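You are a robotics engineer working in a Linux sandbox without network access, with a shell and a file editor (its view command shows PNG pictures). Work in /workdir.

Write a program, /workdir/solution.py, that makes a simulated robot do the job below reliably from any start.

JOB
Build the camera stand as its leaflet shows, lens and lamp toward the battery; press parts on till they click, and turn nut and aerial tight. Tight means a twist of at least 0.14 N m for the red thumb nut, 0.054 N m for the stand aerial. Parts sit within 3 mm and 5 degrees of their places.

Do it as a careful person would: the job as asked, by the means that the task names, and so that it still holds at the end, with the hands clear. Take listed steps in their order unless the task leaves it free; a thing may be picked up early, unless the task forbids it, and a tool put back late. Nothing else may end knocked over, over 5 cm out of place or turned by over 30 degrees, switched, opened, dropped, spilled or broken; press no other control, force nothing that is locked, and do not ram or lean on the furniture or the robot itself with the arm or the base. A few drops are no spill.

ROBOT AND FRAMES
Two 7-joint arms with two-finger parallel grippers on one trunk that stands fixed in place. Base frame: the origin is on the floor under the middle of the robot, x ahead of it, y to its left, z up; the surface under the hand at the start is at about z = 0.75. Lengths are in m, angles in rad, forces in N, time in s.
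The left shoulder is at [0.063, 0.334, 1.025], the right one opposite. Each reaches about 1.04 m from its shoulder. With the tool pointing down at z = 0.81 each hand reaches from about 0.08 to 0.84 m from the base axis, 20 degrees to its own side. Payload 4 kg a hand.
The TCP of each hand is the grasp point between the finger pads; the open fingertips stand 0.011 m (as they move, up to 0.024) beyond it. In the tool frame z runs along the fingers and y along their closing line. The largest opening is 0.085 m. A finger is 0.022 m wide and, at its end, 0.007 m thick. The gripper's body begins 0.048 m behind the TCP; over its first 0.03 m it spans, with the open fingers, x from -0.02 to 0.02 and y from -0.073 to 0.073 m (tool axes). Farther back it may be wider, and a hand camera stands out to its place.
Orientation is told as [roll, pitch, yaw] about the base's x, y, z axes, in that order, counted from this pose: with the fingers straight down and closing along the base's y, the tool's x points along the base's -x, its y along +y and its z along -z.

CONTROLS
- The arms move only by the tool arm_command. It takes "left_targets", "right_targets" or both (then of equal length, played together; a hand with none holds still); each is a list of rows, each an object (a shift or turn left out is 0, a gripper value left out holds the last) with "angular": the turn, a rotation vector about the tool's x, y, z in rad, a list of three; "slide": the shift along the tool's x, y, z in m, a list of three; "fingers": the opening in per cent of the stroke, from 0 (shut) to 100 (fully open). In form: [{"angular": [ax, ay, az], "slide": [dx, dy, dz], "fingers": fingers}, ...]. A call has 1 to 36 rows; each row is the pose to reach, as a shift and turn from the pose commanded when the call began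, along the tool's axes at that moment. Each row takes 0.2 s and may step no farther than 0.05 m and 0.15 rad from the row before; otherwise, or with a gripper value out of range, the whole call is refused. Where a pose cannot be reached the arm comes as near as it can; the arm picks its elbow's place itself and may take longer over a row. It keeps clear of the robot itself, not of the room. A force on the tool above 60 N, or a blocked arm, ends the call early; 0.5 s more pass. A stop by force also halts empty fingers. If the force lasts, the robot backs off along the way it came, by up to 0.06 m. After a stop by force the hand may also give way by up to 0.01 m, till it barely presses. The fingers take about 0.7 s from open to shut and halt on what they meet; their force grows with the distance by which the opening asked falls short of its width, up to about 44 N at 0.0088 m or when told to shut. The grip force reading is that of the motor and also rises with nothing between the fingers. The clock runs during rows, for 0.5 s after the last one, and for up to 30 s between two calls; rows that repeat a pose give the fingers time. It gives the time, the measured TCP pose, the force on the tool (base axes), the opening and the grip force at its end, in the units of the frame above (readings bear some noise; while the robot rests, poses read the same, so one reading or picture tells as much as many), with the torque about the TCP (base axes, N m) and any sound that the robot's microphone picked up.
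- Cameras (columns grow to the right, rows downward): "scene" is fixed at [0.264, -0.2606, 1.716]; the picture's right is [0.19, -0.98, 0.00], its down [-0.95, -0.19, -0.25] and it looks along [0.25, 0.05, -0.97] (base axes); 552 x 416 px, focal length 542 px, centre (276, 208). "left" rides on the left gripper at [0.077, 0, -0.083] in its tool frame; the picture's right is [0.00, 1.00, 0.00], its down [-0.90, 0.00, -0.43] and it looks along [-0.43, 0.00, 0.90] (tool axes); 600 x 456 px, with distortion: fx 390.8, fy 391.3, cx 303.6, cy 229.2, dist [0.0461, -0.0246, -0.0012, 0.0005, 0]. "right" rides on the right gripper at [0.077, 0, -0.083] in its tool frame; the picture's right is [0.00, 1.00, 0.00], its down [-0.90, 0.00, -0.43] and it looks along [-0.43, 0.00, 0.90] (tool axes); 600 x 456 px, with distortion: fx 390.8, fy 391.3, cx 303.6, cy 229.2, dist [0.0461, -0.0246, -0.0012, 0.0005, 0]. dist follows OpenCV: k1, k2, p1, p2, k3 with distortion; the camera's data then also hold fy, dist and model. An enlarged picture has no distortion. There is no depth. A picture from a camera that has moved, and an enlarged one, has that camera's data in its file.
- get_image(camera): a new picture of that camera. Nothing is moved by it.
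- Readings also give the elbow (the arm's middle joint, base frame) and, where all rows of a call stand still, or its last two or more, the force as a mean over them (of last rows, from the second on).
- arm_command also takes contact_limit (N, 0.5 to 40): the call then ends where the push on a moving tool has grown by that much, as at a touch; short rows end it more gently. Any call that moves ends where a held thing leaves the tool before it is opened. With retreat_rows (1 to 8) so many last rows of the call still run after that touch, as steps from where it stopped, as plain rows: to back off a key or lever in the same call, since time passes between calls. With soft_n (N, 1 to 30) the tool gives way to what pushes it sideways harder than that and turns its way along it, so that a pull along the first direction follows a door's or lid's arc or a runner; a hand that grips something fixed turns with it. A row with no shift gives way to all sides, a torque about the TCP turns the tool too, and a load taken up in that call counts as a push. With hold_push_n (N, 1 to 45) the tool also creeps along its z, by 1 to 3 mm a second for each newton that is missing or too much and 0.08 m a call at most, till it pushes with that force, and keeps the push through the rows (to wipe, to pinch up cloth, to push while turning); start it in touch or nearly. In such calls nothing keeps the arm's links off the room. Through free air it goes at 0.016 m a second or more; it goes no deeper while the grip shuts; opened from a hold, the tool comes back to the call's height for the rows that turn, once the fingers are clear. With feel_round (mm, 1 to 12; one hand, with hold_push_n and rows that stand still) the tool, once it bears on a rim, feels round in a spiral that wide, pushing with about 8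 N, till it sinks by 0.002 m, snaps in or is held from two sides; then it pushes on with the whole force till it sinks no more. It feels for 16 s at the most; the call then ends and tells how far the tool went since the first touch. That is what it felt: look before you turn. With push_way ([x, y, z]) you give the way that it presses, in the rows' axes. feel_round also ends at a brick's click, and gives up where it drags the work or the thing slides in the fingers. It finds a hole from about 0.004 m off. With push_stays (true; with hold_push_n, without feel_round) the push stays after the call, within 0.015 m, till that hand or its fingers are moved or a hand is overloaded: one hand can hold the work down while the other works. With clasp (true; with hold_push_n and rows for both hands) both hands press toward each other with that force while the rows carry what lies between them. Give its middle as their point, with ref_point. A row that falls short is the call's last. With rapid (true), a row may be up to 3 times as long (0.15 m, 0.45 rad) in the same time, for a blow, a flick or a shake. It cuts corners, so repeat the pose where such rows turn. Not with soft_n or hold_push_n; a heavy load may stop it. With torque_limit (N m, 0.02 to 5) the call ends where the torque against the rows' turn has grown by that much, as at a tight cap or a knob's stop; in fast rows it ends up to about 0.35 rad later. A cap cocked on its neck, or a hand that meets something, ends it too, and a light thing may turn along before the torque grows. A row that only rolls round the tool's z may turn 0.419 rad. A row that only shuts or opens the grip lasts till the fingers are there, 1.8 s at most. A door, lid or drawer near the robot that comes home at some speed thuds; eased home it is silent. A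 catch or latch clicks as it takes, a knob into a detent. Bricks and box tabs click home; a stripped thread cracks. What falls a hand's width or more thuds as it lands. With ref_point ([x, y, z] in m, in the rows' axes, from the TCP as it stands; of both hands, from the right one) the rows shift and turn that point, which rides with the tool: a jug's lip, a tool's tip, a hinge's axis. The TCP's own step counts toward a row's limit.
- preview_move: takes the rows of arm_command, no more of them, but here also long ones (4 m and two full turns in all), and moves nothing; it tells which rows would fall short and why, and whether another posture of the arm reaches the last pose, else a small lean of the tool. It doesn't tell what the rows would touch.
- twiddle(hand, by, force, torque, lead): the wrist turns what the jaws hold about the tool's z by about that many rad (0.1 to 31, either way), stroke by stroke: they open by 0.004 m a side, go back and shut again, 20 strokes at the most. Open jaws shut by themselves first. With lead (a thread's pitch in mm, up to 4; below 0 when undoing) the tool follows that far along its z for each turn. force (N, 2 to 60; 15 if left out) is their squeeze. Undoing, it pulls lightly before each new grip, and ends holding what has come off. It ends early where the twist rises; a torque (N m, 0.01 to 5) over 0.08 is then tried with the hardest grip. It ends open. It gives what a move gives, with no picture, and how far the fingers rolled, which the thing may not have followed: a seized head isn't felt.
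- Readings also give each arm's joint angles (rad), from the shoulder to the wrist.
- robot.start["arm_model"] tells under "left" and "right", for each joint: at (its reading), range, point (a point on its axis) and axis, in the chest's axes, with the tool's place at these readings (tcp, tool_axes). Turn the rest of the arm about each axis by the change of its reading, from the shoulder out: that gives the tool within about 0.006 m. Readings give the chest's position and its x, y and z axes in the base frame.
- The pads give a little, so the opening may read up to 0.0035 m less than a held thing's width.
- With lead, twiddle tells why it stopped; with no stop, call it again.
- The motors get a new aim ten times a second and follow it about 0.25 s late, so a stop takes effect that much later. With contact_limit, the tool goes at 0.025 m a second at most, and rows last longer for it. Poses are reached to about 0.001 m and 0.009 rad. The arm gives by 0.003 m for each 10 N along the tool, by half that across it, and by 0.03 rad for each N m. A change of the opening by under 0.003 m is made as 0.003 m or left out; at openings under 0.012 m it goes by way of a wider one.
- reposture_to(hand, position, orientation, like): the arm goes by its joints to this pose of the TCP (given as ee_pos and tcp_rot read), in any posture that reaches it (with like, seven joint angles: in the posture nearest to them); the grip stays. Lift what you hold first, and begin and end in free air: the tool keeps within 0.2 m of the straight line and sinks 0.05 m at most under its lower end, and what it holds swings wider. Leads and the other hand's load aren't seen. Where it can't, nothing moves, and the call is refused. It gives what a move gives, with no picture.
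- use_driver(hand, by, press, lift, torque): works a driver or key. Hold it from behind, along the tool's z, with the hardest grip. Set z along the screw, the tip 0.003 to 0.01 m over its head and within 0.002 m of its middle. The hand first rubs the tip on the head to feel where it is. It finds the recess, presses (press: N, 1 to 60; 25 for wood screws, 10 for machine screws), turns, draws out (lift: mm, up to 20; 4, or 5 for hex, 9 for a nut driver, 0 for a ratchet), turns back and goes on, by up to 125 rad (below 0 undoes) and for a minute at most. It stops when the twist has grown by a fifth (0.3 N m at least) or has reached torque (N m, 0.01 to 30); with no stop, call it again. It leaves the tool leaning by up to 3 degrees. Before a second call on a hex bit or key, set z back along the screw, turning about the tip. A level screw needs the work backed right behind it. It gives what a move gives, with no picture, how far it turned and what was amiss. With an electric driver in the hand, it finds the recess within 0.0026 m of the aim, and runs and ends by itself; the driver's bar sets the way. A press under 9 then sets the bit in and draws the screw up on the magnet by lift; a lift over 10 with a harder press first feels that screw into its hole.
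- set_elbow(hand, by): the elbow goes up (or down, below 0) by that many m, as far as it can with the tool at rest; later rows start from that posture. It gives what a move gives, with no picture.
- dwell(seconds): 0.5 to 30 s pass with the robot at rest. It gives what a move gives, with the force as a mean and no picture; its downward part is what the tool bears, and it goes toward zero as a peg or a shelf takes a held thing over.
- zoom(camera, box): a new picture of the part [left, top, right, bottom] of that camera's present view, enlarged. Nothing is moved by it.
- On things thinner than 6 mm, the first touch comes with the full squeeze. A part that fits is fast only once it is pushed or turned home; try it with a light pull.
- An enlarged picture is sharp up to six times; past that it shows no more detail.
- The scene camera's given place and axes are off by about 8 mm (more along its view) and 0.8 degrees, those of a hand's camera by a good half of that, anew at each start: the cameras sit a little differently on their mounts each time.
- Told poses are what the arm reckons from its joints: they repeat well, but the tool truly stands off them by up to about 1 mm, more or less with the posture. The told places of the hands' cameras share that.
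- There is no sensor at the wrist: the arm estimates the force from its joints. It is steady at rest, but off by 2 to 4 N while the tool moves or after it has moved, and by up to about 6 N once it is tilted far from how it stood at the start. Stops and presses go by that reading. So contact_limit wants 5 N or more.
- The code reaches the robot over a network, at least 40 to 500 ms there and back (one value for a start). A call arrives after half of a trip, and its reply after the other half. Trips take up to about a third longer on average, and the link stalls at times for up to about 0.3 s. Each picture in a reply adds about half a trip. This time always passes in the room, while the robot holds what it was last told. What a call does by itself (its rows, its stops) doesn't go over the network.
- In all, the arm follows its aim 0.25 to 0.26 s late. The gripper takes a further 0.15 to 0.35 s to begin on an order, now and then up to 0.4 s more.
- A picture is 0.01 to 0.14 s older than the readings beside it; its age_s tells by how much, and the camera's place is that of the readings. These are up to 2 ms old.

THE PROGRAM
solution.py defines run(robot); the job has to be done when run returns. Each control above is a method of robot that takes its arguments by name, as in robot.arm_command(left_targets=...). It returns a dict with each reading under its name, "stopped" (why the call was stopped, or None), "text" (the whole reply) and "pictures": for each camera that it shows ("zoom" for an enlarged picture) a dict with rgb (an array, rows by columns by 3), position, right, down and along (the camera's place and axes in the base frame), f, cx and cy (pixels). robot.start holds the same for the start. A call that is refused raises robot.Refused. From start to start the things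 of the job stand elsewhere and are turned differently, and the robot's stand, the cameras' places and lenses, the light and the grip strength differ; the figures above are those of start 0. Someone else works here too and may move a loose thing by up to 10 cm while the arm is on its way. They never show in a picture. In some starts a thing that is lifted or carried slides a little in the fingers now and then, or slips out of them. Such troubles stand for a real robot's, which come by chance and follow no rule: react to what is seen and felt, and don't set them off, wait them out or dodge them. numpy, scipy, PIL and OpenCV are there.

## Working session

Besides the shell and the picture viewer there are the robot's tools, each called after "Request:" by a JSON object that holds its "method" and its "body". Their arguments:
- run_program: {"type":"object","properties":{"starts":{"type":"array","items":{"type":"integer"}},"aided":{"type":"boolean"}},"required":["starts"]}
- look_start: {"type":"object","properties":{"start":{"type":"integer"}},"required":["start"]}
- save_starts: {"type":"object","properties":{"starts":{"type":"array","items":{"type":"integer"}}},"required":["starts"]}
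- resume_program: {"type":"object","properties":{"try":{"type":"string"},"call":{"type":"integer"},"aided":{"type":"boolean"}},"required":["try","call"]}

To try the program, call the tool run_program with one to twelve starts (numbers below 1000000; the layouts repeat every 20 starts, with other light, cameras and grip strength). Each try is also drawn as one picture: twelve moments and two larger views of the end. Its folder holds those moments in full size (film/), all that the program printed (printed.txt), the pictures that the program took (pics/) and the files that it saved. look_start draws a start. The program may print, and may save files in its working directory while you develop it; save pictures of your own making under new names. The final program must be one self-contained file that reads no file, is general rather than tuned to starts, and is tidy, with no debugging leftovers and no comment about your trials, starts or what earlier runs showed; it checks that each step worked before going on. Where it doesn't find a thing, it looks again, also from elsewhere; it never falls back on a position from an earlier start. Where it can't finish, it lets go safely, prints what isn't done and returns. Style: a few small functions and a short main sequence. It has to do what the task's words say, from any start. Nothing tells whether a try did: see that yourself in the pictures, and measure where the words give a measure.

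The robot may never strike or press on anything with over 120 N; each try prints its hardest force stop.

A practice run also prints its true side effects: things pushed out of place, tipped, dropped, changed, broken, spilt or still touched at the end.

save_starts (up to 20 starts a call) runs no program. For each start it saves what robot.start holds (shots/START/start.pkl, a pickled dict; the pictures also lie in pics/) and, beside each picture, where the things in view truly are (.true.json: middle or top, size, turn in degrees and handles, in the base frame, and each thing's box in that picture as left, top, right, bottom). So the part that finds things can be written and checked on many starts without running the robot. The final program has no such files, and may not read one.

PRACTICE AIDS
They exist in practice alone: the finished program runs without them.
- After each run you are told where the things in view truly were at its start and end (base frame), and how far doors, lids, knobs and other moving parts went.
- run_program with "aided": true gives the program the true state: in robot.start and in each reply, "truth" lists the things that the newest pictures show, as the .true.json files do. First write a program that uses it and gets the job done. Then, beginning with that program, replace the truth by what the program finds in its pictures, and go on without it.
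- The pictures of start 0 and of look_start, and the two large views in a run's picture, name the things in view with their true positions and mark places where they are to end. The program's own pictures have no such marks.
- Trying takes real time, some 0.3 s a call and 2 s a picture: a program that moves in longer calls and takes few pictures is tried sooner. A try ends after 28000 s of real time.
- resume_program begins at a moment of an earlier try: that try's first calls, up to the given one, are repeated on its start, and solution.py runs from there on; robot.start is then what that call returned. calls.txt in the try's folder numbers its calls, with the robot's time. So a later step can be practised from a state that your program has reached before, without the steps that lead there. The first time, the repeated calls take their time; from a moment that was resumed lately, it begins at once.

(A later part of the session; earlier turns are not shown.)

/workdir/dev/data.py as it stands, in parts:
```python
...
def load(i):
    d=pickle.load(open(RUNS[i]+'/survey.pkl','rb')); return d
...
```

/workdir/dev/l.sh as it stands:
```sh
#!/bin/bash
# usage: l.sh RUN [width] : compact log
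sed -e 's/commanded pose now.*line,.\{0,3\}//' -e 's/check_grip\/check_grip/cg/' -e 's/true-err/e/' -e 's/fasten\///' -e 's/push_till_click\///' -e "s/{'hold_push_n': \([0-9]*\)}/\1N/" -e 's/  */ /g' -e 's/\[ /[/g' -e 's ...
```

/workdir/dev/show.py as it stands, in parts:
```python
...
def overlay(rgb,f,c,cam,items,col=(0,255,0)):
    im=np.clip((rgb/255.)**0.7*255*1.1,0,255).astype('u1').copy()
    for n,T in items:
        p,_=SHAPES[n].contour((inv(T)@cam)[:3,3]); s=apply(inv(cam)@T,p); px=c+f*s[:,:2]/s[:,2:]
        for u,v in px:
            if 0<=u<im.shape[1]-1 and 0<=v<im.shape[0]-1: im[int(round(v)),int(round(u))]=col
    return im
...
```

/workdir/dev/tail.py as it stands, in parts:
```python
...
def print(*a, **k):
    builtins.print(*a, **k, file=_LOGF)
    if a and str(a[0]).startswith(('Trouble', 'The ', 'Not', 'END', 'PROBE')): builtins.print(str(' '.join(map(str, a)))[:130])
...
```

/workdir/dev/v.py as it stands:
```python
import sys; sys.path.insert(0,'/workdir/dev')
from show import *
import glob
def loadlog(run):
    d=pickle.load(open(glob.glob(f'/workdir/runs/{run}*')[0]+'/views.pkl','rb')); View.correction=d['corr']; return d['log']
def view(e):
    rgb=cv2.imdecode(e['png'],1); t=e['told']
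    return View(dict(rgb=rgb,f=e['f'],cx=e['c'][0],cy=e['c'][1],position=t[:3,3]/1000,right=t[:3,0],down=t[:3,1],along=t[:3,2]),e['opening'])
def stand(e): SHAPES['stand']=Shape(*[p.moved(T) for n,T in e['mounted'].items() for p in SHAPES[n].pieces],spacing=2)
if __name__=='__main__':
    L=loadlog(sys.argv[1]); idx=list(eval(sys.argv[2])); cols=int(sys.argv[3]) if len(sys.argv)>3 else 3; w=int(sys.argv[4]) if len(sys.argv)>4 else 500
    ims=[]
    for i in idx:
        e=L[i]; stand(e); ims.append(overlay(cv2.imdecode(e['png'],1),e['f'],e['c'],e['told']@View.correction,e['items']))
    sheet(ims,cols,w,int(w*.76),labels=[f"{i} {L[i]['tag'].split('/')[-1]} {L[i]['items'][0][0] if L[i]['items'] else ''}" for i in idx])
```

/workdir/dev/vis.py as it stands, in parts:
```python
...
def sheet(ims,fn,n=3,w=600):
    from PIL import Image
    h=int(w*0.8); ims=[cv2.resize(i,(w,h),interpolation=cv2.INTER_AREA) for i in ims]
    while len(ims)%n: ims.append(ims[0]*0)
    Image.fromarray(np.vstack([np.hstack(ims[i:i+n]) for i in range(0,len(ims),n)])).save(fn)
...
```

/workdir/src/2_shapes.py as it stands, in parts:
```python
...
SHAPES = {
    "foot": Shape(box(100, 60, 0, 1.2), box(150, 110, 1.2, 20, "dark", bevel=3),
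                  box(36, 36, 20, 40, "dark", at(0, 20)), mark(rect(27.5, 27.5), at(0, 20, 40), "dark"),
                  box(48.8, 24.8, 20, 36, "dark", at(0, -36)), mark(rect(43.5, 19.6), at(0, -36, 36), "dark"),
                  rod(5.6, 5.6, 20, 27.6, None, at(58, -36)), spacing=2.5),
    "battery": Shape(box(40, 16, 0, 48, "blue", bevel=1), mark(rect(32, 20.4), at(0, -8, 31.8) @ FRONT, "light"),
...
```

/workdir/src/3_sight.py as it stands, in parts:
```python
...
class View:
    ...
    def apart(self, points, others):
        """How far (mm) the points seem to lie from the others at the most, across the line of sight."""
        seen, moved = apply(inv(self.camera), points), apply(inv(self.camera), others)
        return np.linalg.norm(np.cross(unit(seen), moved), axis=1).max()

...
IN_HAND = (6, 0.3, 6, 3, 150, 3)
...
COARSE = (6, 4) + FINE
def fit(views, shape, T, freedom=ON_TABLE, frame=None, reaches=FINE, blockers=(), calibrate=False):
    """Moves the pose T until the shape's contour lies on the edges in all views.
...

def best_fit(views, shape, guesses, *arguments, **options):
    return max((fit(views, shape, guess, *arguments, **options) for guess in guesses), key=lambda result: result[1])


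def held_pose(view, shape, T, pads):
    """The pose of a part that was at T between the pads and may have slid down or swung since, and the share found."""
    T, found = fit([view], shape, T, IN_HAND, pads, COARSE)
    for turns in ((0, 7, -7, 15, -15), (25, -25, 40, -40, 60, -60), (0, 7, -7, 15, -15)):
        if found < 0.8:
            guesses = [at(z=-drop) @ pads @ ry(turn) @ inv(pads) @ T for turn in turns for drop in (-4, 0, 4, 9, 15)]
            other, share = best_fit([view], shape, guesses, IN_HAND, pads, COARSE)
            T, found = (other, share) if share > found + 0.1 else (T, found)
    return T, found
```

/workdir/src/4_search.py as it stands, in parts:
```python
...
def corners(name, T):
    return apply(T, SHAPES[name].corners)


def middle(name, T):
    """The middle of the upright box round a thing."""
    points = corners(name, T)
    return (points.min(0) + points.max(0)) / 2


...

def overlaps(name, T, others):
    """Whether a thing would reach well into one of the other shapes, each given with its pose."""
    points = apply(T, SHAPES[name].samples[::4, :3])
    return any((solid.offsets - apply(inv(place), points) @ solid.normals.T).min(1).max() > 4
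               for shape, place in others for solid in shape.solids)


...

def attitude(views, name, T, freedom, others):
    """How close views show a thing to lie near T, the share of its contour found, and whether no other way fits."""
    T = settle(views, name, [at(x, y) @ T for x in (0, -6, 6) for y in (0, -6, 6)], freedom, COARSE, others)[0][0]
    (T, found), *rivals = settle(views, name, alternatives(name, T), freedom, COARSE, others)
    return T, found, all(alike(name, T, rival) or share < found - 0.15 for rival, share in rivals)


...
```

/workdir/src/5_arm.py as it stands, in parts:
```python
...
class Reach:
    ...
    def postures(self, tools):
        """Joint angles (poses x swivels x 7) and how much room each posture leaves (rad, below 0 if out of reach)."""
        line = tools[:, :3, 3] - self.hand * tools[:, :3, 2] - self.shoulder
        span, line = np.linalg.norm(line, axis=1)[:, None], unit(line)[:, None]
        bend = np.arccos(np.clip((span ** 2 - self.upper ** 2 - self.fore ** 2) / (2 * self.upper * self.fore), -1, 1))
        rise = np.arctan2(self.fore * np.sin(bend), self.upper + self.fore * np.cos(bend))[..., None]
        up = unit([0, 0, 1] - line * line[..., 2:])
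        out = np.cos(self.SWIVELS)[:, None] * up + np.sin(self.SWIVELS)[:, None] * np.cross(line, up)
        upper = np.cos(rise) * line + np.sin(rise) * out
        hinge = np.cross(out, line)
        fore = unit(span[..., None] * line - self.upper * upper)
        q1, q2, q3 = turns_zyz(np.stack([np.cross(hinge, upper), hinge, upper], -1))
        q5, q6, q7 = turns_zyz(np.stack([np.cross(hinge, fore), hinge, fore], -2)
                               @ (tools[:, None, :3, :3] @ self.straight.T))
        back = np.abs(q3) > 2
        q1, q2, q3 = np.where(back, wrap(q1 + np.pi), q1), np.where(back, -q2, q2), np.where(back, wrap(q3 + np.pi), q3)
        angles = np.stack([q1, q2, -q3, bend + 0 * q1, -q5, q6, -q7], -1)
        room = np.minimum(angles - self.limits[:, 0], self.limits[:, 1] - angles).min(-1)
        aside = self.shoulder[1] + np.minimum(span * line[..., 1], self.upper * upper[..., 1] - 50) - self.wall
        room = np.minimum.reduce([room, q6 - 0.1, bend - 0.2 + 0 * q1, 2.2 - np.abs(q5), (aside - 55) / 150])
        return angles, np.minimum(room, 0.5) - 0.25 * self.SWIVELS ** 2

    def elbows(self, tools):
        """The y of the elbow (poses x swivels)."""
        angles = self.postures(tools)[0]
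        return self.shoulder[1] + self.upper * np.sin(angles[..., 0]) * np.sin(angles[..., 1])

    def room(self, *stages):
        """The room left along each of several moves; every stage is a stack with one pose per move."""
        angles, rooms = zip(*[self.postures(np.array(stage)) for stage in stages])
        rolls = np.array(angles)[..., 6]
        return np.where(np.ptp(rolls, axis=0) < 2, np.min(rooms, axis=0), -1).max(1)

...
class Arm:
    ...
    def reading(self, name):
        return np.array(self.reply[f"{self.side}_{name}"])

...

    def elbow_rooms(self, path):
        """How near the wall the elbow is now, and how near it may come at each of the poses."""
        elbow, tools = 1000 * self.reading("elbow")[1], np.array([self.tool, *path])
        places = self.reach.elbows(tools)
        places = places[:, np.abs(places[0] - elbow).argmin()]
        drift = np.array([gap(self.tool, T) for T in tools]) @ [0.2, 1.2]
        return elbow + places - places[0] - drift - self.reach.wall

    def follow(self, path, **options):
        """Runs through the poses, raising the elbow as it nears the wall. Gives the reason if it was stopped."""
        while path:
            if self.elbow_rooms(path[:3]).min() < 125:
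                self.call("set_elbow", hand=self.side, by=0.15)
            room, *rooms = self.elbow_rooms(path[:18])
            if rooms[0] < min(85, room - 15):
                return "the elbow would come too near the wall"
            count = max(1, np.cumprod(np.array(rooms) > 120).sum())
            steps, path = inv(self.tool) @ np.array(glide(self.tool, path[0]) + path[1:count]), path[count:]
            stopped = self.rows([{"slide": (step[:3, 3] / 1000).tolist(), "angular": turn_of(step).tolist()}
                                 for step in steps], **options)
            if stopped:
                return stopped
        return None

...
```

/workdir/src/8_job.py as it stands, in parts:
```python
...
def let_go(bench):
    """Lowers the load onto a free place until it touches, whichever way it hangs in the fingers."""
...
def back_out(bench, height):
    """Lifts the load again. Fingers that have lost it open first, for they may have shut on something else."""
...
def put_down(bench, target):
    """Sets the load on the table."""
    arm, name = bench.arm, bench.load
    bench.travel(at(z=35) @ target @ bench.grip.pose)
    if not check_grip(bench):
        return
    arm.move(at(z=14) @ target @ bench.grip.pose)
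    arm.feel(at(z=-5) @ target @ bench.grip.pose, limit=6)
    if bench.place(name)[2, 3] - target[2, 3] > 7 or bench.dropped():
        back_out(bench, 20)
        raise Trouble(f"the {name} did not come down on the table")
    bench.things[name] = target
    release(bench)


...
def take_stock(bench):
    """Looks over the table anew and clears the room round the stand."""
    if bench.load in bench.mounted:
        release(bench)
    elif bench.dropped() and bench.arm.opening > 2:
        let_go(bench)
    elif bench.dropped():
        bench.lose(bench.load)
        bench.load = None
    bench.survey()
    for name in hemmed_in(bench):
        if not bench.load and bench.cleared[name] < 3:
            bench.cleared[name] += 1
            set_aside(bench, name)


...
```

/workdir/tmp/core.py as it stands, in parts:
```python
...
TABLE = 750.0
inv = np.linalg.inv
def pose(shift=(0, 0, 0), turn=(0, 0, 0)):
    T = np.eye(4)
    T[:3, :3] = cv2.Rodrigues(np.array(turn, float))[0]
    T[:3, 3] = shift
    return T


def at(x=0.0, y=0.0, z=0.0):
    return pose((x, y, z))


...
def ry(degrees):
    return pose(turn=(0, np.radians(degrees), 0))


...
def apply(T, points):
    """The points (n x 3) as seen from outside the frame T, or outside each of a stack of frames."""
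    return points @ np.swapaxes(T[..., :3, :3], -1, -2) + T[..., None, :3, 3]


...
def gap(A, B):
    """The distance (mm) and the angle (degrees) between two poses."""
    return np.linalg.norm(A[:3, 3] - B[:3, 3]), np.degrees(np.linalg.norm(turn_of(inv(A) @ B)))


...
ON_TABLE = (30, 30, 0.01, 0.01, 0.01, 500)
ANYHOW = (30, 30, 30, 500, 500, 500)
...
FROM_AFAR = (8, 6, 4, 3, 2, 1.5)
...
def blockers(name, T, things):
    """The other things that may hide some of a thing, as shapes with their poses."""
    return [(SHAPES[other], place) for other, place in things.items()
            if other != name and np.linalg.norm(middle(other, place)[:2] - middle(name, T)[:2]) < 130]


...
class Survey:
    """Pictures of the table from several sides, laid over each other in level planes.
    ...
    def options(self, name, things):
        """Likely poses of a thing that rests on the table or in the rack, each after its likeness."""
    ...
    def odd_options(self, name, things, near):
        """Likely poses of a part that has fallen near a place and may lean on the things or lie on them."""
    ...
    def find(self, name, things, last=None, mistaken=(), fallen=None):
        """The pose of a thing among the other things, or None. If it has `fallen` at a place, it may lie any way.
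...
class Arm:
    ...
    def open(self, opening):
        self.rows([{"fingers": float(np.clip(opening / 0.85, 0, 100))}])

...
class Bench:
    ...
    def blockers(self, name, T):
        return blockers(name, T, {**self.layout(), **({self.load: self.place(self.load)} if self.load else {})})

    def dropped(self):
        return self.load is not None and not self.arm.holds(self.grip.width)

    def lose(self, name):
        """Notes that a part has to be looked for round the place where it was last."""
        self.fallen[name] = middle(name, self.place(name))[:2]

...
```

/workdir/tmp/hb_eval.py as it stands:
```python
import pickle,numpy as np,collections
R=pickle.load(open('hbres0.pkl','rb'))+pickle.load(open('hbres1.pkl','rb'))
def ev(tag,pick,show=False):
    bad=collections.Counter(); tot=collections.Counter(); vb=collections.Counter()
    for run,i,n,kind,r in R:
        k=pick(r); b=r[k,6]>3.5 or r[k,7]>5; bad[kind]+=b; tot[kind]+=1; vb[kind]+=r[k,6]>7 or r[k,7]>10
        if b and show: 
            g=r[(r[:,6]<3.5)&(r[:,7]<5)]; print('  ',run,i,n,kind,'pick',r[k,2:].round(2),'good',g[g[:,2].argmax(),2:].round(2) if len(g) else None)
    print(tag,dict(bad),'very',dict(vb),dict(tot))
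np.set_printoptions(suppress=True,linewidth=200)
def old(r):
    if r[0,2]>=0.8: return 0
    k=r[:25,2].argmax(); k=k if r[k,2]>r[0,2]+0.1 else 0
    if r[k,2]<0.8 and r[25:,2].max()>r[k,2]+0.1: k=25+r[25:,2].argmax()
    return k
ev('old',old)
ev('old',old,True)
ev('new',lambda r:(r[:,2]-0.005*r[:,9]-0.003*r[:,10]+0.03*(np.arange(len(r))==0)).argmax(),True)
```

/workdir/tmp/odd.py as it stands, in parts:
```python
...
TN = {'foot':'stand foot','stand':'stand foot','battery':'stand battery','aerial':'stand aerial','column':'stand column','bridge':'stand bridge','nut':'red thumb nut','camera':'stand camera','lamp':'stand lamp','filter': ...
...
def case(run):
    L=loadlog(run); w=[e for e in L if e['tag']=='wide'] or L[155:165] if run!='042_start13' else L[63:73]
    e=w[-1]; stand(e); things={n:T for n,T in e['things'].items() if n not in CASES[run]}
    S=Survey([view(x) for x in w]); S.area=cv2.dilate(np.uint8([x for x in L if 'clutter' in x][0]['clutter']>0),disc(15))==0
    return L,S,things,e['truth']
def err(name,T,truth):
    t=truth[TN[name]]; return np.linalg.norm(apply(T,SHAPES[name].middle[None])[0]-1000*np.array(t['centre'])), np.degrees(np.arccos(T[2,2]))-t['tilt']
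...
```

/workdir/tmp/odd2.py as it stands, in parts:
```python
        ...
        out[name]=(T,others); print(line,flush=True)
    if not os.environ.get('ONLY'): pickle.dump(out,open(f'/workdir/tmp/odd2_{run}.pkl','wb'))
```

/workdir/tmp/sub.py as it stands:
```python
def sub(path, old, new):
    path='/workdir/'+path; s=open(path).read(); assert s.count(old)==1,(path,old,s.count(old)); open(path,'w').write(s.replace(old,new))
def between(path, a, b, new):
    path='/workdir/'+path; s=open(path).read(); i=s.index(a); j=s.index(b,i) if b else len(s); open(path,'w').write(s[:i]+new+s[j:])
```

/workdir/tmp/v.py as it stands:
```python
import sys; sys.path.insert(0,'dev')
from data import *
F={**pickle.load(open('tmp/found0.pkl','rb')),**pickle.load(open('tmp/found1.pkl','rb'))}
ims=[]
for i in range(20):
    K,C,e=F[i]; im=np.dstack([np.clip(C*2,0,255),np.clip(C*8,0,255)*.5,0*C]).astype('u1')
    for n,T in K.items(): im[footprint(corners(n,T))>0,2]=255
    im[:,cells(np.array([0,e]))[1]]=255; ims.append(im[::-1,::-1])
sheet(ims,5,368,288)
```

```bash
cd /workdir/tmp && sed -i '/^ev(.old.,old,True/,$d' hb_eval.py && cat >> hb_eval.py <<'EOF'
for a,b in ((0.003,0.002),(0.005,0.003),(0.006,0.002),(0.008,0.002)):
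  for bonus in (0.05,0.1):
    ev(f'new {a} {b} {bonus}',lambda r:0 if r[0,8]<1.5 and r[0,2]>0.8 else (r[:,2]-a*r[:,9]-b*r[:,10]+bonus*(r[:,8]<1.5)).argmax())
EOF
python3 hb_eval.py | sed 's/np.int64//g'; cd ..; dev/l.sh 047_start16 220 | sed -n '160,186p;238,285p'
```

```text
old {'none': (2), 'small': (8), 'big': (10)} very {'none': (0), 'small': (2), 'big': (8)} {'none': 149, 'small': 149, 'big': 149}
new 0.003 0.002 0.05 {'none': (2), 'small': (7), 'big': (7)} very {'none': (0), 'small': (2), 'big': (3)} {'none': 149, 'small': 149, 'big': 149}
new 0.003 0.002 0.1 {'none': (2), 'small': (8), 'big': (7)} very {'none': (0), 'small': (2), 'big': (3)} {'none': 149, 'small': 149, 'big': 149}
new 0.005 0.003 0.05 {'none': (2), 'small': (8), 'big': (8)} very {'none': (0), 'small': (2), 'big': (4)} {'none': 149, 'small': 149, 'big': 149}
new 0.005 0.003 0.1 {'none': (2), 'small': (8), 'big': (9)} very {'none': (0), 'small': (2), 'big': (5)} {'none': 149, 'small': 149, 'big': 149}
new 0.006 0.002 0.05 {'none': (2), 'small': (8), 'big': (8)} very {'none': (0), 'small': (2), 'big': (5)} {'none': 149, 'small': 149, 'big': 149}
new 0.006 0.002 0.1 {'none': (2), 'small': (8), 'big': (8)} very {'none': (0), 'small': (2), 'big': (5)} {'none': 149, 'small': 149, 'big': 149}
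new 0.008 0.002 0.05 {'none': (2), 'small': (8), 'big': (8)} very {'none': (0), 'small': (2), 'big': (6)} {'none': 149, 'small': 149, 'big': 149}
new 0.008 0.002 0.1 {'none': (2), 'small': (8), 'big': (9)} very {'none': (0), 'small': (2), 'big': (7)} {'none': 149, 'small': 149, 'big': 149}
 see#135 sight foot [0.1 0.3 -0.] [-0. -0. -2.5] 0.83 e [-0.1 -0.6 0.] 
 see#136 sight nut [-0.6 -0.1 0.] [0. 0. 2.1] 0.97 e [0.3 -0.4 0.] 
-- mark 31 t1176.0 real 2032
 inspect#137 camera 1 [0.92, 0.92, 0.92, 0.91] [1. 0.5] up [0. 1. -0.]
== camera t1180 move price 7.5 grip 42/60 *0 slant -35 55 [627.1 -138. 772.] -> [640. -356.5 750.]
 see#138 take/sight camera [-6.1 0. 1.1] [0. 11.3 -0.] 0.22 e [-78.4 10.1 -0.5] 
Trouble: the camera is not where it was.
-- mark 32 t1191.2 real 2054
 see#139 take_stock/survey/check_seat/seated camera [-2.8 -0. -2.3] [-3. 2.4 1.4] 0.43 e [-263.7 -312.7 113.3] 
 see#140 take_stock/survey/check_seat/seated lamp [2.3 5. -5.7] [7.6 -0.3 -1.3] 0.37 e [-182.2 -227.9 118.3] 
 survey t1231 # [141] wall -692.5 missing [] moved {'camera': array([71.7, 12.2])} off {'microphone': 4}
-- mark 33 t1231.1 real 2126
 inspect#151 camera 1 [0.98, 0.98, 0.98, 0.98] [0.4 0.4] up [0. 1. -0.]
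== camera t1265 move price 21.7 grip 48/66 *7 slant -35 -35 [698.5 -148.3 772.] -> [652. -199.2 772.]
 see#152 take/sight camera [0.6 0. -0.2] [0. 0.3 -0.] 0.93 e [0.1 -0.1 -0.5] 
 see#153 put_down/cg camera [-0.3 0.2 0.4] [0. 0. -0.5] 0.93 e [-0.1 -0.1 0.3] apart 0.6
 t1288 put_down/feel z 0.2 F [-1.9 -1.6 -1.8] w 48.1 row 11: touch 
-- mark 34 t1290.9 real 2210
== camera t1290 move price 8.0 grip 42/60 *0 slant 55 -35 [652. -199.2 772.] -> [637. -218.2 750.]
 !elbow 62 [606.8 -262.5 832.7] [-0.9 1.1 -1. 1.8 -0.2 0.3 1.7]
 t1305 travel/move [606.8 -262.5 832.7] F [0.3 3.1 -2.4] w 60.5 row 10: the arm was blocked (upper arm on something outsi 
 !travel take [607.3 -276.6 816.4] [21.6 3.4] q [-9. 11.2 -9.6 18.4 -2.2 3. 16.6] model [-5.8 9.3 -3.3 18.4 -12.9 7.2 26.]
Trouble: the arm was stopped (stopped in row 10 (right hand): the arm was blocked (upper arm on something outside); the commanded pose is now the measured one).
-- mark 35 t1305.0 real 2227
 t1308 look_from/travel/move [607. -262.4 833.] F [0.1 2.2 -1.2] w 60.5 
 !travel take_stock/survey/look_from [348.7 -476.1 1080.] [0.5 0.2] q [6.2 7.5 20.8 17.4 -6.5 17.8 -17.] model [8.4 1.7 14.9 17.2 -1.7 14.1 -24.6]
 see#154 take_stock/survey/check_seat/seated camera [-2.8 -0.4 -2.8] [-3.4 0.9 0.1] 0.44 e [-204.2 -264.9 112.8] 
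 t1563 press/push 2N [321. -448.3 939.8] F [-2.8 0.9 2.1] w 0.0 
-- mark 43 t1564.8 real 2648
 inspect#186 filter 1 [0.87, 0.87, 0.87, 0.86] [0.3 0.2] up [-0. -0. 1.]
 inspect#187 filter 2 [0.92, 0.92, 0.84, 0.84] [28.9 120.] up [0. 1. -0.]
 inspect#188 filter 3 [0.92, 0.91, 0.81, 0.81] [25. 120.] up [-0. 1. -0.]
== filter t1583 move price 19.8 grip 42/60 *0 slant 0 0 [589.8 -75.5 756.1] -> [526.6 -196.7 752.1]
 see#189 take/sight filter [0. -0. -0.] [0. 0. -0.] 0.0 e [1.7 -0.4 -24.9] 
Trouble: the filter is not where it was.
-- mark 44 t1589.2 real 2686
 see#190 take_stock/survey/check_seat/seated filter [0.3 0.6 -9.8] [-0.4 0.4 3.7] 0.56 e [-289.5 -360.7 112.7] 
 see#191 take_stock/survey/check_seat/seated microphone [0.6 0.2 0.3] [-0.7 0.5 -0.3] 0.23 e [7.4 -321.8 171.6] 
 survey t1629 # [192] wall -692.5 missing [] moved {'filter': array([24.7, 119.9])} off {'microphone': 4}
-- mark 45 t1629.5 real 2760
 inspect#202 filter 1 [1.0, 1.0, 1.0, 1.0] [0.5 0.3] up [0. -0. 1.]
 inspect#203 filter 2 [0.89, 0.89, 0.89, 0.8] [0.7 0.7] up [0. -0. 1.]
 inspect#204 filter 3 [0.83, 0.83, 0.82, 0.82] [27.9 119.7] up [-0. 1. 0.]
== filter t1674 move price 14.4 grip 42/60 *0 slant -35 55 [642.3 -75.6 756.1] -> [600. -180. 750.]
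 see#205 take/sight filter [0. 0. 0.] [0. 0. 0.] 0.0 e [0.4 -0.4 -24.9] 
Trouble: the filter is not where it was.
-- mark 46 t1685.3 real 2828
 see#206 take_stock/survey/check_seat/seated filter [-0.4 -1.1 -7.7] [0.1 -0.5 0.6] 0.55 e [-288.1 -359.1 114.7] 
 see#207 take_stock/survey/check_seat/seated microphone [1.8 -2.9 4.7] [-0.5 0. -0.] 0.22 e [7.2 -318.3 176.] 
 survey t1732 # [208] wall -692.5 missing [] moved {'filter': array([27.9, 119.7])} off {'microphone': 4}
-- mark 47 t1732.8 real 2908
 inspect#218 filter 1 [1.0, 1.0, 1.0, 1.0] [0.4 0.3] up [-0. 0. 1.]
 inspect#219 filter 2 [0.81, 0.79, 0.78, 0.77] [1.2 0.3] up [-0. 0. 1.]
 inspect#220 filter 3 [0.7, 0.7, 0.68, 0.67] [27.4 119.9] up [0. 1. -0.]
== filter t1778 move price 16.4 grip 42/60 *0 slant -35 55 [641.8 -75.4 756.1] -> [600. -180. 750.]
 see#221 take/sight filter [0. 0. 0.] [-0. 0. 0.] 0.0 e [-0. -0.4 -24.9] 
Trouble: the filter is not where it was.
-- mark 48 t1788.7 real 2979
 see#222 take_stock/survey/check_seat/seated filter [-4.1 1.1 -8.6] [1.4 1.5 2.9] 0.71 e [-285.9 -361.4 113.9] 
 see#223 take_stock/survey/check_seat/seated microphone [1.5 -1.2 2.8] [0.6 2.8 -0.3] 0.24 e [5.9 -318.8 174.1] 
 survey t1836 # [224] wall -692.5 missing [] moved {'filter': array([27.5, 120.])} off {'microphone': 4}
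-- mark 49 t1836.1 real 3074
 inspect#234 filter 1 [1.0, 1.0, 1.0, 0.88] [0.5 0.3] up [-0. -0. 1.]
== filter t1870 MOUNT price 2.4 grip 42/60 *0 slant 0 0 [614.7 -75.7 754.] -> [326.1 -434.9 876.6]
 see#235 take/sight filter [-0.6 -0.4 -0.] [-0. -0. 0.3] 1.0 e [0.3 -0.3 -0.2] 
 see#236 insert foot [-0.6 -0.6 -0.] [-0. -0. 0.2] 0.89 e [0.1 -0.4 0.] 
 see#237 insert lamp [0. 0.6 -0.] [0. 0. -0.2] 0.98 e [0.3 0.1 -0.1] 
 see#238 insert/cg filter [-0.5 -0.1 0.] [-0. 0. -0.1] 1.0 e [0.4 -0.5 -0.7] apart 0.5
 t1904 insert/feel [-0.5 0.1 0.4] F [0.1 -0.4 -0.1] w 42.1 row 8: touch 
-- mark 50 t1904.6 real 3172
 see#239 sight foot [0.2 0. -0.] [-0. 0. -0.] 0.69 e [-0.1 -0.4 0.] 
 see#240 sight filter [-0.3 0.4 -0.] [0. 0. -0.5] 1.0 e [-0.4 -0.7 -0.5] 
-- mark 51 t1910.8 real 3183
 inspect#241 microphone 1 [0.83, 0.83, 0.83, 0.6] [1.1 0.4] up [-1. 0. 0.1]
== microphone t1914 MOUNT price 18.9 grip 21/39 *0 slant 47 -35 [409.5 -193. 754.4] -> [431.9 -486.7 899.]
```

```bash
cd /workdir && ls runs/047_start16 | head; grep -n "t.*130[0-9]\|129[0-9]" runs/047_start16/calls.txt | cut -c1-250 | head -20; grep -h "elbow" runs/04[4-7]*/log.txt | grep -v END | cut -c1-150 | head -40; grep -c set_elbow runs/047*/calls.txt; grep -h '!travel' runs/047*/log.txt | cut -c1-200; python3 -c "
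import pickle;print(pickle.load(open('runs/047_start16/views.pkl','rb'))['start']['arm_model']['right']['range'])"
```

```text
calls.txt
film
film.png
log.txt
pics
printed.txt
solution.py
views.pkl
421:421 1290.9 s arm_command
422:422 1297.6 s arm_command
   !elbow 98 [ 400.8 -352.3  812.4] [-0.9  0.9 -1.2  2.1  1.   0.9  0.7]
   !elbow 68 [ 398.8 -352.3  811.1] [-1.1  0.9 -1.   2.1  0.5  0.7  1.4]
   !elbow 68 [ 398.7 -352.4  811.1] [-1.1  0.9 -1.   2.1  0.5  0.7  1.4]
   !elbow 101 [ 400.1 -352.5  812.8] [-0.9  0.9 -1.2  2.1  1.   0.8  0.7]
   !elbow 101 [ 399.6 -353.3  812.5] [-0.9  0.9 -1.2  2.1  1.   0.8  0.7]
left_elbow: [0.068, 0.4531, 1.4271
left_elbow: [0.068, 0.4531, 1.4271
   !elbow 62 [ 606.8 -262.5  832.7] [-0.9  1.1 -1.   1.8 -0.2  0.3  1.7]
   !elbow 82 [ 560.  -197.9  822. ] [-0.8  1.2 -1.   1.6 -0.1  0.8  1.8]
runs/047_start12/calls.txt:1
runs/047_start13/calls.txt:2
runs/047_start16/calls.txt:1
runs/047_start17/calls.txt:0
runs/047_start18/calls.txt:0
runs/047_start19/calls.txt:1
runs/047_start2/calls.txt:0
runs/047_start9/calls.txt:1
   !travel put_down [ 440.  -481.2  822.2] [0.5 0.4] q [ 10.4  14.   13.6  20.7  -6.5   6.2 -11.3] model [  7.2   9.6   6.5  20.5   7.1   6.4 -24.7]
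   !travel take [ 440.  -500.   861.6] [0.4 0.4] q [ 2.7  6.9 10.6 19.1 -7.2  9.9 -4.5] model [ -4.1   4.8   0.   19.   -0.    7.6 -11.6]
   !travel insert [311.3 -31.3 858.1] [1.1 0.4] q [  0.7  10.6 -15.   19.4  11.1  13.4   8.6] model [ 8.8  4.4  0.  19.9 -0.   7.1 19.2]
   !travel starts/inspect/look_round/look_from [528.3 -60.9 915. ] [0.6 0.1] q [ -0.5  11.1 -14.5  13.3  11.   15.8  13.7] model [ 5.2  6.4 -0.  13.8 -0.  11.2 21. ]
   !travel insert [292.5 -86.3 853.3] [1.3 0.3] q [ -0.3   7.8 -12.8  21.2   9.3  10.   -5.5] model [ 8.2  3.6 -0.  21.6 -0.   6.2  4.1]
   !travel put_down [ 580.  -381.7  822. ] [0.3 0.2] q [  9.5  13.9  12.6  14.6  -3.3  10.4 -15.5] model [  3.8  10.3  -0.   14.2   9.   13.2 -24.8]
   !travel put_down [ 512.7 -347.9  835.7] [0.6 0.3] q [ 6.9  6.6  7.9 19.7 -3.5  5.5 -8.1] model [  1.7   5.6   0.   19.4   5.3   6.  -16.5]
   !travel put_down [ 511.  -344.9  823.3] [0.8 0.2] q [ 7.2  6.9  7.9 19.9 -3.5  4.9 -8.4] model [ -1.2   6.2  -4.5  19.6   9.4   7.4 -20.5]
   !travel put_down [ 510.9 -344.2  813.7] [0.6 0.1] q [  9.7   8.5   9.5  20.8  -3.3   3.3 -10.3] model [  3.6   6.6  -0.   20.4  11.    6.5 -23.7]
   !travel put_down [ 469.2 -324.4  813.4] [2.4 0.5] q [  4.8   7.8   3.7  16.9   1.   10.2 -23.4] model [  4.9   7.9   3.7  16.7   1.   10.3 -23.5]
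   !travel take [ 607.3 -276.6  816.4] [21.6  3.4] q [-9.  11.2 -9.6 18.4 -2.2  3.  16.6] model [ -5.8   9.3  -3.3  18.4 -12.9   7.2  26. ]
   !travel take_stock/survey/look_from [ 348.7 -476.1 1080. ] [0.5 0.2] q [  6.2   7.5  20.8  17.4  -6.5  17.8 -17. ] model [  8.4   1.7  14.9  17.2  -1.7  14.1 -24.6]
   !travel put_down [ 620.  -366.8  818.1] [0.2 0.5] q [  9.   14.8  13.7  12.7  -4.6  11.9 -15. ] model [  3.8  11.1  -0.   12.3   8.9  13.9 -23.9]
   !travel starts/inspect/look_round/look_from [ 484.8 -245.8  880.3] [1.7 0.2] q [  9.4   7.8  12.3  18.2  -8.1  11.6 -15.2] model [  2.1   4.9  -0.   18.    0.    8.6 -23. ]
   !travel take [ 638.4 -333.4  829.6] [0.6 0.4] q [ 3.9  6.8  4.3 20.   6.  -0.9 21.5] model [-1.8  6.9 -4.1 19.9 18.3  4.5 11.2]
   !travel put_down [ 460.  -481.9  821.5] [0.5 0.4] q [  9.7  12.6  11.9  20.   -2.9   5.6 -14.8] model [  7.    9.8   6.5  19.9   6.8   6.7 -24.2]
   !travel take [363.  -75.6 835.4] [0.4 0.4] q [ -4.1   8.2 -10.9  24.3  -8.7  -3.2 -13.6] model [  3.6   4.8  -0.   24.6 -20.1   5.   -3.1]
   !travel put_down [ 612.9 -267.8  819.5] [1.1 0.4] q [ 11.5  12.2  10.3  16.6   0.3   6.2 -16.6] model [  5.9   9.7  -0.   16.1  11.6  11.  -25. ]
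   !travel starts/inspect/look_round/look_from [572.1 -32.4 876.2] [2.4 0.4] q [  5.2   8.2  -0.2  11.8   0.2  11.5 -10.6] model [  5.3   8.2  -0.   11.7  -0.   11.6 -10.6]
   !travel put_down [ 374.5 -110.5  812.2] [0.7 0.3] q [-0.2  6.8 -7.5 20.3  5.4  6.3 10.4] model [ 5.1  5.4 -0.  20.4 -2.6  5.8 18. ]
   !travel put_down [ 560.  -198.4  822.4] [0.7 0.4] q [-7.5 12.5 -9.6 15.8 -0.7  7.9 18.1] model [ -2.3   9.6  -0.   16.3 -10.4  11.7  25.5]
   !travel take_stock/survey/look_from [ 337.7 -477.2 1080. ] [95.8 68.7] q [  1.7   1.    4.6  18.1  -0.4  12.4 -16.4] model [  9.9   1.7  16.7  17.5  -1.7  14.1 -24.3]
   !travel put_down [ 560.  -172.6  811.3] [2.4 0.4] q [  4.6   7.6   2.7  15.5  -2.5   8.6 -16.7] model [  3.1   7.6  -0.   15.5   0.    8.4 -18.9]
   !travel insert [ 421.1 -231.9  930.4] [219.6 112.8] q [  4.9   8.4   4.7  13.2  -4.   10.7 -15.1] model [ 2.8  2.9  0.  19.2  0.   9.3  1.4]
   !travel put_down [ 580.  -426.5  818.2] [0.6 0.3] q [  9.   14.   12.7  15.2  -3.6   9.4 -14.9] model [  3.   10.1   0.   15.    9.7  12.5 -25.1]
   !travel put_down [ 580.  -426.7  827.7] [1.2 0.2] q [  7.2  10.8  11.1  15.9  -4.5   8.8 -12.5] model [  1.4   8.1  -0.   15.7   7.    9.8 -21.8]
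   !travel put_down [ 526.9 -488.1  818. ] [1.  0.4] q [  6.   13.8  11.8  12.9  -2.7  13.3 -17.8] model [  1.1  10.9  -0.   12.7   7.2  15.  -25.4]
   !travel take [ 628.8 -319.   833.1] [0.2 0.1] q [ -2.1   6.5  -2.9  20.3  -7.5  -1.9 -22.7] model [  5.5   7.7   7.9  20.5 -19.3   5.3 -13.6]
   !travel insert [ 473.1 -206.3  949.8] [133.8  16.6] q [  2.4   6.1   2.5  14.1  -1.6  11.3 -13.9] model [  3.    3.8  -0.   17.1   0.   10.5 -14.3]
   !travel put_down [ 440.  -349.5  812.3] [1.  0.3] q [-7.6  7.5 -8.8 20.1  6.5  7.2 10.7] model [-1.5  5.4 -0.  20.4 -2.5  6.  19.3]
   !travel put_down [ 395.7 -560.   830.8] [ 80.5 117.9] q [ -0.1   7.2   2.9  18.6   7.7   7.  -21.6] model [-4.1  8.8  0.  14.   2.3 14.3  3.1]
   !travel take [ 421.6 -582.1  829.5] [0.4 0.2] q [ 3.3  7.   9.3 23.6  6.6 -2.1 17. ] model [-3.   5.4 -0.  23.4 19.6  4.6  4.5]
   !travel put_down [ 395.8 -550.9  821.9] [ 51.9 176.2] q [-6.6  6.3 -0.4 18.2  0.4  6.9 10.4] model [  0.1  10.6   3.   14.1   3.5  14.6 -25.5]
   !travel insert [ 526.8 -323.8  943.3] [112.5  10.4] q [-2.6  6.6 -2.  13.6  1.4 11.4 15.9] model [ 0.2  4.7 -0.  15.9 -0.  10.8 13.3]
   !travel take [ 634.4 -147.5  820.4] [1.2 0.1] q [-5.5 10.9 -8.5 16.5 -1.9  3.9 15.4] model [ -0.5   8.8   0.   16.6 -12.8   8.2  23.2]
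   !travel insert [ 522.  -310.   999.7] [287.9  75.2] q [-1.5  8.8 -5.2 14.7 -1.7  5.9 12.2] model [ 4.4  4.4 -0.  16.3  6.4 12.4 11.6]
   !travel take [ 632.8 -112.1  819.8] [0.6 0.3] q [-4.6 10.4 -8.5 18.5  0.3 -0.4 10.4] model [  0.8   8.2  -0.   18.7 -17.8   6.2  25.1]
[[-3.05433, 3.05433], [-2.19911, 2.19911], [-3.05433, 3.05433], [0.03491, 2.53073], [-3.05433, 3.05433], [-2.04204, 2.04204], [-3.05433, 3.05433]]
```

```bash
cd /workdir/tmp && cat > ed.py <<'EOF'
from sub import *
between('src/3_sight.py','def held_pose(',None,'''def held_pose(view, shape, T, pads):
    """The pose of a part that was at T between the pads and may have slid down or swung since, and the share found."""
    def merit(result):
        seen, found = result
        unmoved = view.apart(apply(T, shape.corners), apply(seen, shape.corners)) < 1.5
        return found - 0.1 * (not unmoved) - np.dot(gap(pads, seen @ inv(T) @ pads), [0.004, 0.0025])

    fits = [fit([view], shape, T, IN_HAND, pads, COARSE)]
    if merit(fits[0]) < 0.8:
        fits += [fit([view], shape, at(z=-drop) @ pads @ ry(turn) @ inv(pads) @ T, IN_HAND, pads, COARSE)
                 for turn in (0, 7, -7, 15, -15, 25, -25, 40, -40, 60, -60) for drop in (-4, 0, 4, 9, 15)]
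    return max(fits, key=merit)


''')
between('src/3_sight.py','def best_fit(','def held_pose(','')
between('src/4_search.py','def overlaps(','def attitude(','''def sunk(points, others):
    """How deep the points reach into the other shapes, each given with its pose."""
    return max([(solid.offsets - apply(inv(place), points) @ solid.normals.T).min(1).max()
                for shape, place in others for solid in shape.solids], default=0)


def settle(views, name, guesses, freedom, reaches, others):
    """The fits of a resting thing from several guesses, the likeliest first. None may lie within something else."""
    def merit(result):
        return result[1] * (0.85 if sunk(apply(result[0], SHAPES[name].samples[::4, :3]), others) > 4 else 1)

    fits = [fit(views, SHAPES[name], T, freedom, reaches=reaches, blockers=others) for T in guesses]
    fits = [(T, found * (corners(name, T)[:, 2].min() > TABLE - 3 and sunk(middle(name, T)[None], others) < 3))
            for T, found in fits]
    return sorted(fits, key=merit, reverse=True)


''')
sub('src/5_arm.py','''        room = np.minimum.reduce([room, q6 - 0.1, bend - 0.2 + 0 * q1, 2.2 - np.abs(q5), (aside - 55) / 150])
''','''        room = np.minimum.reduce([room, q6 - 0.1, bend - 0.2 + 0 * q1, 2.2 - np.abs(q5), (aside - 55) / 150,
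                                  0.45 * (2.6 + q7)])
''')
between('src/5_arm.py','    def elbows(','    def room(','''    def elbow_rooms(self, tools, elbow):
        """How near the wall the elbow may come at each of the poses, if it is at the y of `elbow` in the first.

        The arm lets it drift as it goes, and the faster the farther the wrist is rolled forward.
        """
        angles = self.postures(tools)[0]
        places = self.shoulder[1] + self.upper * np.sin(angles[..., 0]) * np.sin(angles[..., 1])
        swivel = np.abs(places[0] - elbow).argmin()
        steps = np.array([gap(A, B) for A, B in zip([tools[0], *tools], tools)]) @ [0.2, 1.2]
        drift = np.cumsum(steps * np.interp(angles[:, swivel, 6], (0.8, 1.8), (1, 4)))
        return elbow + places[:, swivel] - places[0, swivel] - drift - self.wall

''')
between('src/5_arm.py','    def elbow_rooms(self, path)','    def follow(','''    def elbow_rooms(self, path):
        return self.reach.elbow_rooms(np.array([self.tool, *path]), 1000 * self.reading("elbow")[1])

''')
sub('src/8_job.py','''        back_out(bench, 20)
''','''        back_out(bench, 20)
        bench.misses += 2
''')
sub('src/8_job.py','''    elif bench.dropped() and bench.arm.opening > 2:
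        let_go(bench)
    elif bench.dropped():
        bench.lose(bench.load)
        bench.load = None
''','''    elif bench.dropped() and bench.arm.opening < 2:
        bench.lose(bench.load)
        bench.load = None
    elif bench.dropped() or (bench.load and bench.misses > 3):
        let_go(bench)
''')
EOF
python3 ed.py; cd ..; grep -n "overlaps\|best_fit" src/*.py; dev/l.sh 047_start19 200 | sed -n '56,66p;140,172p'
```

```text
Trouble: the aerial did not come down on the table.
-- mark 10 t371.1 real 598
 t379 travel/move z 241.9 F [1.5 -0.6 -1.5] w 0.0 row 4: the held thing left the tool; the commanded pose i thud
 t381 travel/move z 241.9 F [0.8 0.8 -2.7] w 0.0 
 !travel take_stock/survey/look_from [337.7 -477.2 1080.] [95.8 68.7] q [1.7 1. 4.6 18.1 -0.4 12.4 -16.4] model [9.9 1.7 16.7 17.5 -1.7 14.1 -24.3]
Trouble: the arm was stopped (stopped in row 4 (right hand): the held thing left the tool; the commanded pose is now the measured one).
-- mark 11 t381.4 real 610
 see#50 take_stock/survey/check_seat/seated aerial [-2.4 2.9 2.8] [1.5 1.6 0.] 0.17 e [117.2 188.4 54.1] 
 see#51 take_stock/survey/check_seat/seated column [-0.5 -0.3 -2.3] [-1.2 0.7 -6.9] 0.18 e [-91.7 236.4 17.2] 
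 survey t419 # [52] wall -690.0 missing [] moved {} off {'microphone': 6}
-- mark 12 t419.1 real 699
 see#102 sight foot [0.7 -0.4 -0.] [0. 0. 0.] 0.87 e [-0. 1.2 0.] 
 see#103 sight nut [0.3 -0.2 0.] [0. -0. 0.9] 0.95 e [0.5 0.4 0.] 
-- mark 24 t1079.0 real 1736
 inspect#104 camera 1 [0.97, 0.97, 0.97, 0.97] [0.4 0.1] up [-0. 1. 0.]
== camera t1082 move price 12.8 grip 42/60 *0 slant 0 0 [563.9 -389.2 772.] -> [600.8 -428. 772.]
 see#105 take/sight camera [-0.6 0. 0.1] [-0. -0.2 0.] 0.97 e [0.8 1.7 0.5] 
 see#106 put_down/cg camera [-0.5 0.3 -0.1] [0.1 0. 0.] 0.9 e [0.1 1.6 -0.1] apart 0.6
 t1107 put_down/feel z 0.3 F [1.7 -0.6 -0.1] w 42.2 row 11: touch 
-- mark 25 t1110.3 real 1784
== camera t1110 move price 7.2 grip 42/60 *0 slant -35 55 [600.8 -428. 772.] -> [580. -436.5 750.]
 see#107 take/sight camera [0.7 0. 0.5] [0. 0.2 -0.] 0.87 e [-0.1 0. -0.5] 
 !travel put_down [580. -426.5 818.2] [0.6 0.3] q [9. 14. 12.7 15.2 -3.6 9.4 -14.9] model [3. 10.1 0. 15. 9.7 12.5 -25.1]
 see#108 put_down/cg camera [0. -15.2 -2.7] [-22.2 -0. -0.1] 0.73 e [-0.4 16.3 1.1] apart 15.6
 SLID [6.5 -0. 14.] [-0. 22.2 0.1] found 0.26 0.73 False
-- mark 26 t1136.5 real 1824
== camera t1136 move price 6.7 grip 42/60 *0 slant 55 33 [580.6 -451.5 782.6] -> [580. -436.5 750.]
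 !travel put_down [580. -426.7 827.7] [1.2 0.2] q [7.2 10.8 11.1 15.9 -4.5 8.8 -12.5] model [1.4 8.1 -0. 15.7 7. 9.8 -21.8]
 see#109 put_down/cg camera [-0. 0.1 -4.6] [0. -0. 0.] 0.74 e [0.2 15.6 2.6] apart 1.5
 SLID [-2.6 0. 3.8] [0. -0. -0.] found 0.62 0.74 True
 t1150 put_down/feel z 5.3 F [2.6 -1.5 -0.1] w 42.2 row 8: touch 
-- mark 27 t1152.5 real 1851
== camera t1152 MOUNT price 1.4 grip 42/60 *0 slant 0 0 [580. -436.5 750.] -> [368.1 -255.2 865.]
 see#110 take/sight camera [-0.3 -1.3 0.] [0. -0. 3.4] 0.13 e [0.9 41.7 5.] 
Trouble: the camera is not where it was.
-- mark 28 t1156.2 real 1856
 see#111 take_stock/survey/check_seat/seated camera [-2.2 -1.1 -4.4] [-5. 1.8 -1.3] 0.34 e [-213.5 224. 111.3] 
 see#112 take_stock/survey/check_seat/seated lamp [1.9 3.7 -1.6] [4.7 -0.6 0.1] 0.27 e [-198.3 109.5 122.8] 
 survey t1192 # [113] wall -690.0 missing [] moved {'camera': array([31.1, 90.])} off {'microphone': 5}
-- mark 29 t1192.8 real 1928
 inspect#123 camera 1 [0.99, 0.99, 0.99, 0.99] [0.7 0.6] up [0. 1. 0.]
== camera t1221 move price 13.0 grip 42/60 *0 slant 0 0 [579.9 -459.1 772.] -> [580.8 -428. 772.]
 see#124 take/sight camera [0.4 0. -0.2] [-0. -0.1 -0.] 0.97 e [1.3 0.1 -0.5] 
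 see#125 put_down/cg camera [0.5 1. -0.1] [0.7 -0. -0.1] 0.93 e [0. 0.3 0.4] apart 1.1
```

```bash
cd /workdir/tmp && cat reg.py; (timeout 560 python3 reg.py 047_start16 047_start17 047_start18 047_start19 > o1.txt 2>&1 & (ONLY=microphone,aerial timeout 560 python3 odd2.py 043_start0 043_start2 043_start9 043_start12; timeout 100 python3 odd2.py 042_start15) > o2.txt 2>&1; wait); cat o1.txt o2.txt
```

```text
import sys; sys.path.insert(0,'/workdir/dev')
from v import *
import time
np.set_printoptions(precision=1,suppress=True,linewidth=200)
TN = {'foot':'stand foot','stand':'stand foot','battery':'stand battery','aerial':'stand aerial','column':'stand column','bridge':'stand bridge','nut':'red thumb nut','camera':'stand camera','lamp':'stand lamp','filter':'lamp filter','microphone':'plug-in microphone'}
for run in sys.argv[1:]:
    L=loadlog(run); w=[e for e in L if e['tag']=='survey'][:10]; e=w[-1]; stand(e); t0=time.time()
    S=Survey([view(x) for x in w]); things={}; line=''
    for n in RESTS:
        T=S.find(n,things)
        if T is None: line+=f' {n}:NONE'; continue
        things[n]=T; O=e['things'].get(n)
        if O is None: line+=f' {n}:new'; continue
        d=np.linalg.norm(middle(n,T)-middle(n,O)); a=alike(n,T,O)
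        if d>1.5 or not a: line+=f' {n}:{d:.1f},{a}'
    print(run,'%.0fs'%(time.time()-t0),line,flush=True)
047_start16 25s  aerial:4.7,True
047_start17 25s  aerial:6.2,True
047_start18 23s 
047_start19 24s  aerial:2.9,True
043_start0 microphone tilt 82 t25 [1.1 0. ] close 3 [1.36 0.3 ] 0.77 True
043_start0 aerial tilt 90 t23 [0.83 0.83] close 3 [0.89 0.18] 0.94 True
043_start2 microphone tilt 82 t21 [1.41 4.89] close 3 [1.12 0.31] 0.94 True
043_start2 aerial tilt 0 t25 [0.89 0.43] close 3 [0.61 0.29] 0.77 True
043_start9 microphone tilt 180 t24 [  98.81 -114.2 ] close 3 [  95.39 -125.08] 0.67 True
043_start12 aerial tilt 0 t22 [0.93 0.12] close 3 [1.26 0.35] 0.89 True
042_start15 column tilt 73 t26 [1.33 0.79]
```

```bash
cd /workdir/tmp && cat > t.py <<'EOF'
from odd import *
for run in ('047_start16','047_start17','047_start19','047_start2','047_start12'):
    L=loadlog(run); w=[e for e in L if e['tag']=='survey'][:10]; e=w[-1]; stand(e); S=Survey([view(x) for x in w])
    print(run,[np.array(err(n,S.find(n,{k:T for k,T in e['things'].items() if k!=n}),e['truth'])) for n in ('aerial','microphone')])
run,name='043_start9','microphone'
L,S,things,truth=case(run); others=pickle.load(open(f'odd2_{run}.pkl','rb'))[name][1]
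near=1000*np.array(truth[TN[name]]["centre"][:2])+[50,-60]; print(truth[TN[name]])
plain=S.options(name,others); odd=S.odd_options(name,others,near); res=[]
for k,(lk,T) in enumerate(plain+odd):
    T2,f=settle(S.views,name,[T],ON_TABLE if k<len(plain) else ANYHOW,FROM_AFAR,blockers(name,T,others))[0]
    res.append((f*np.sqrt(lk),f,lk,k<len(plain),*err(name,T2,truth),T2))
res.sort(key=lambda r:-r[0])
for r in res[:5]+[r for r in res if r[4]<8][:3]: print(np.array(r[:6]),middle(name,r[6]))
ims=[]
for v in S.views[:10:2]+[view(e) for e in L if e['tag']=='close '+name][:1]:
    im=overlay(v.rgb,v.f,v.centre,v.camera,[(name,res[0][6])]); ims.append(im)
sheet(ims,3,600,456)
EOF
python3 t.py
```

```text
047_start16 [array([1.61, 0.  ]), array([1.07, 0.  ])]
047_start17 [array([2.72, 0.  ]), array([1.15, 0.  ])]
047_start19 [array([3.01, 0.  ]), array([1.16, 0.  ])]
047_start2 [array([2.85, 0.  ]), array([0.99, 0.  ])]
047_start12 [array([3.62, 0.  ]), array([2.16, 0.  ])]
{'name': 'plug-in microphone', 'centre': [0.439, -0.413, 0.78], 'size': [0.021, 0.021, 0.06], 'yaw': -130.0, 'tilt': 180, 'foot_top_z': [0.75, 0.81]}
[   0.51    0.9     0.32    0.     98.81 -114.2 ] [ 470.64 -319.26  768.02]
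[ 0.42  0.8   0.28  1.    0.92 -0.  ] [ 438.73 -412.47  779.3 ]
[   0.23    0.42    0.29    0.    110.61 -103.43] [ 452.24 -306.59  786.9 ]
[   0.22    0.41    0.29    0.    109.92 -104.08] [ 451.66 -307.07  787.05]
[   0.22    0.41    0.29    0.    109.93 -105.46] [ 452.64 -307.32  786.91]
[ 0.42  0.8   0.28  1.    0.92 -0.  ] [ 438.73 -412.47  779.3 ]
```

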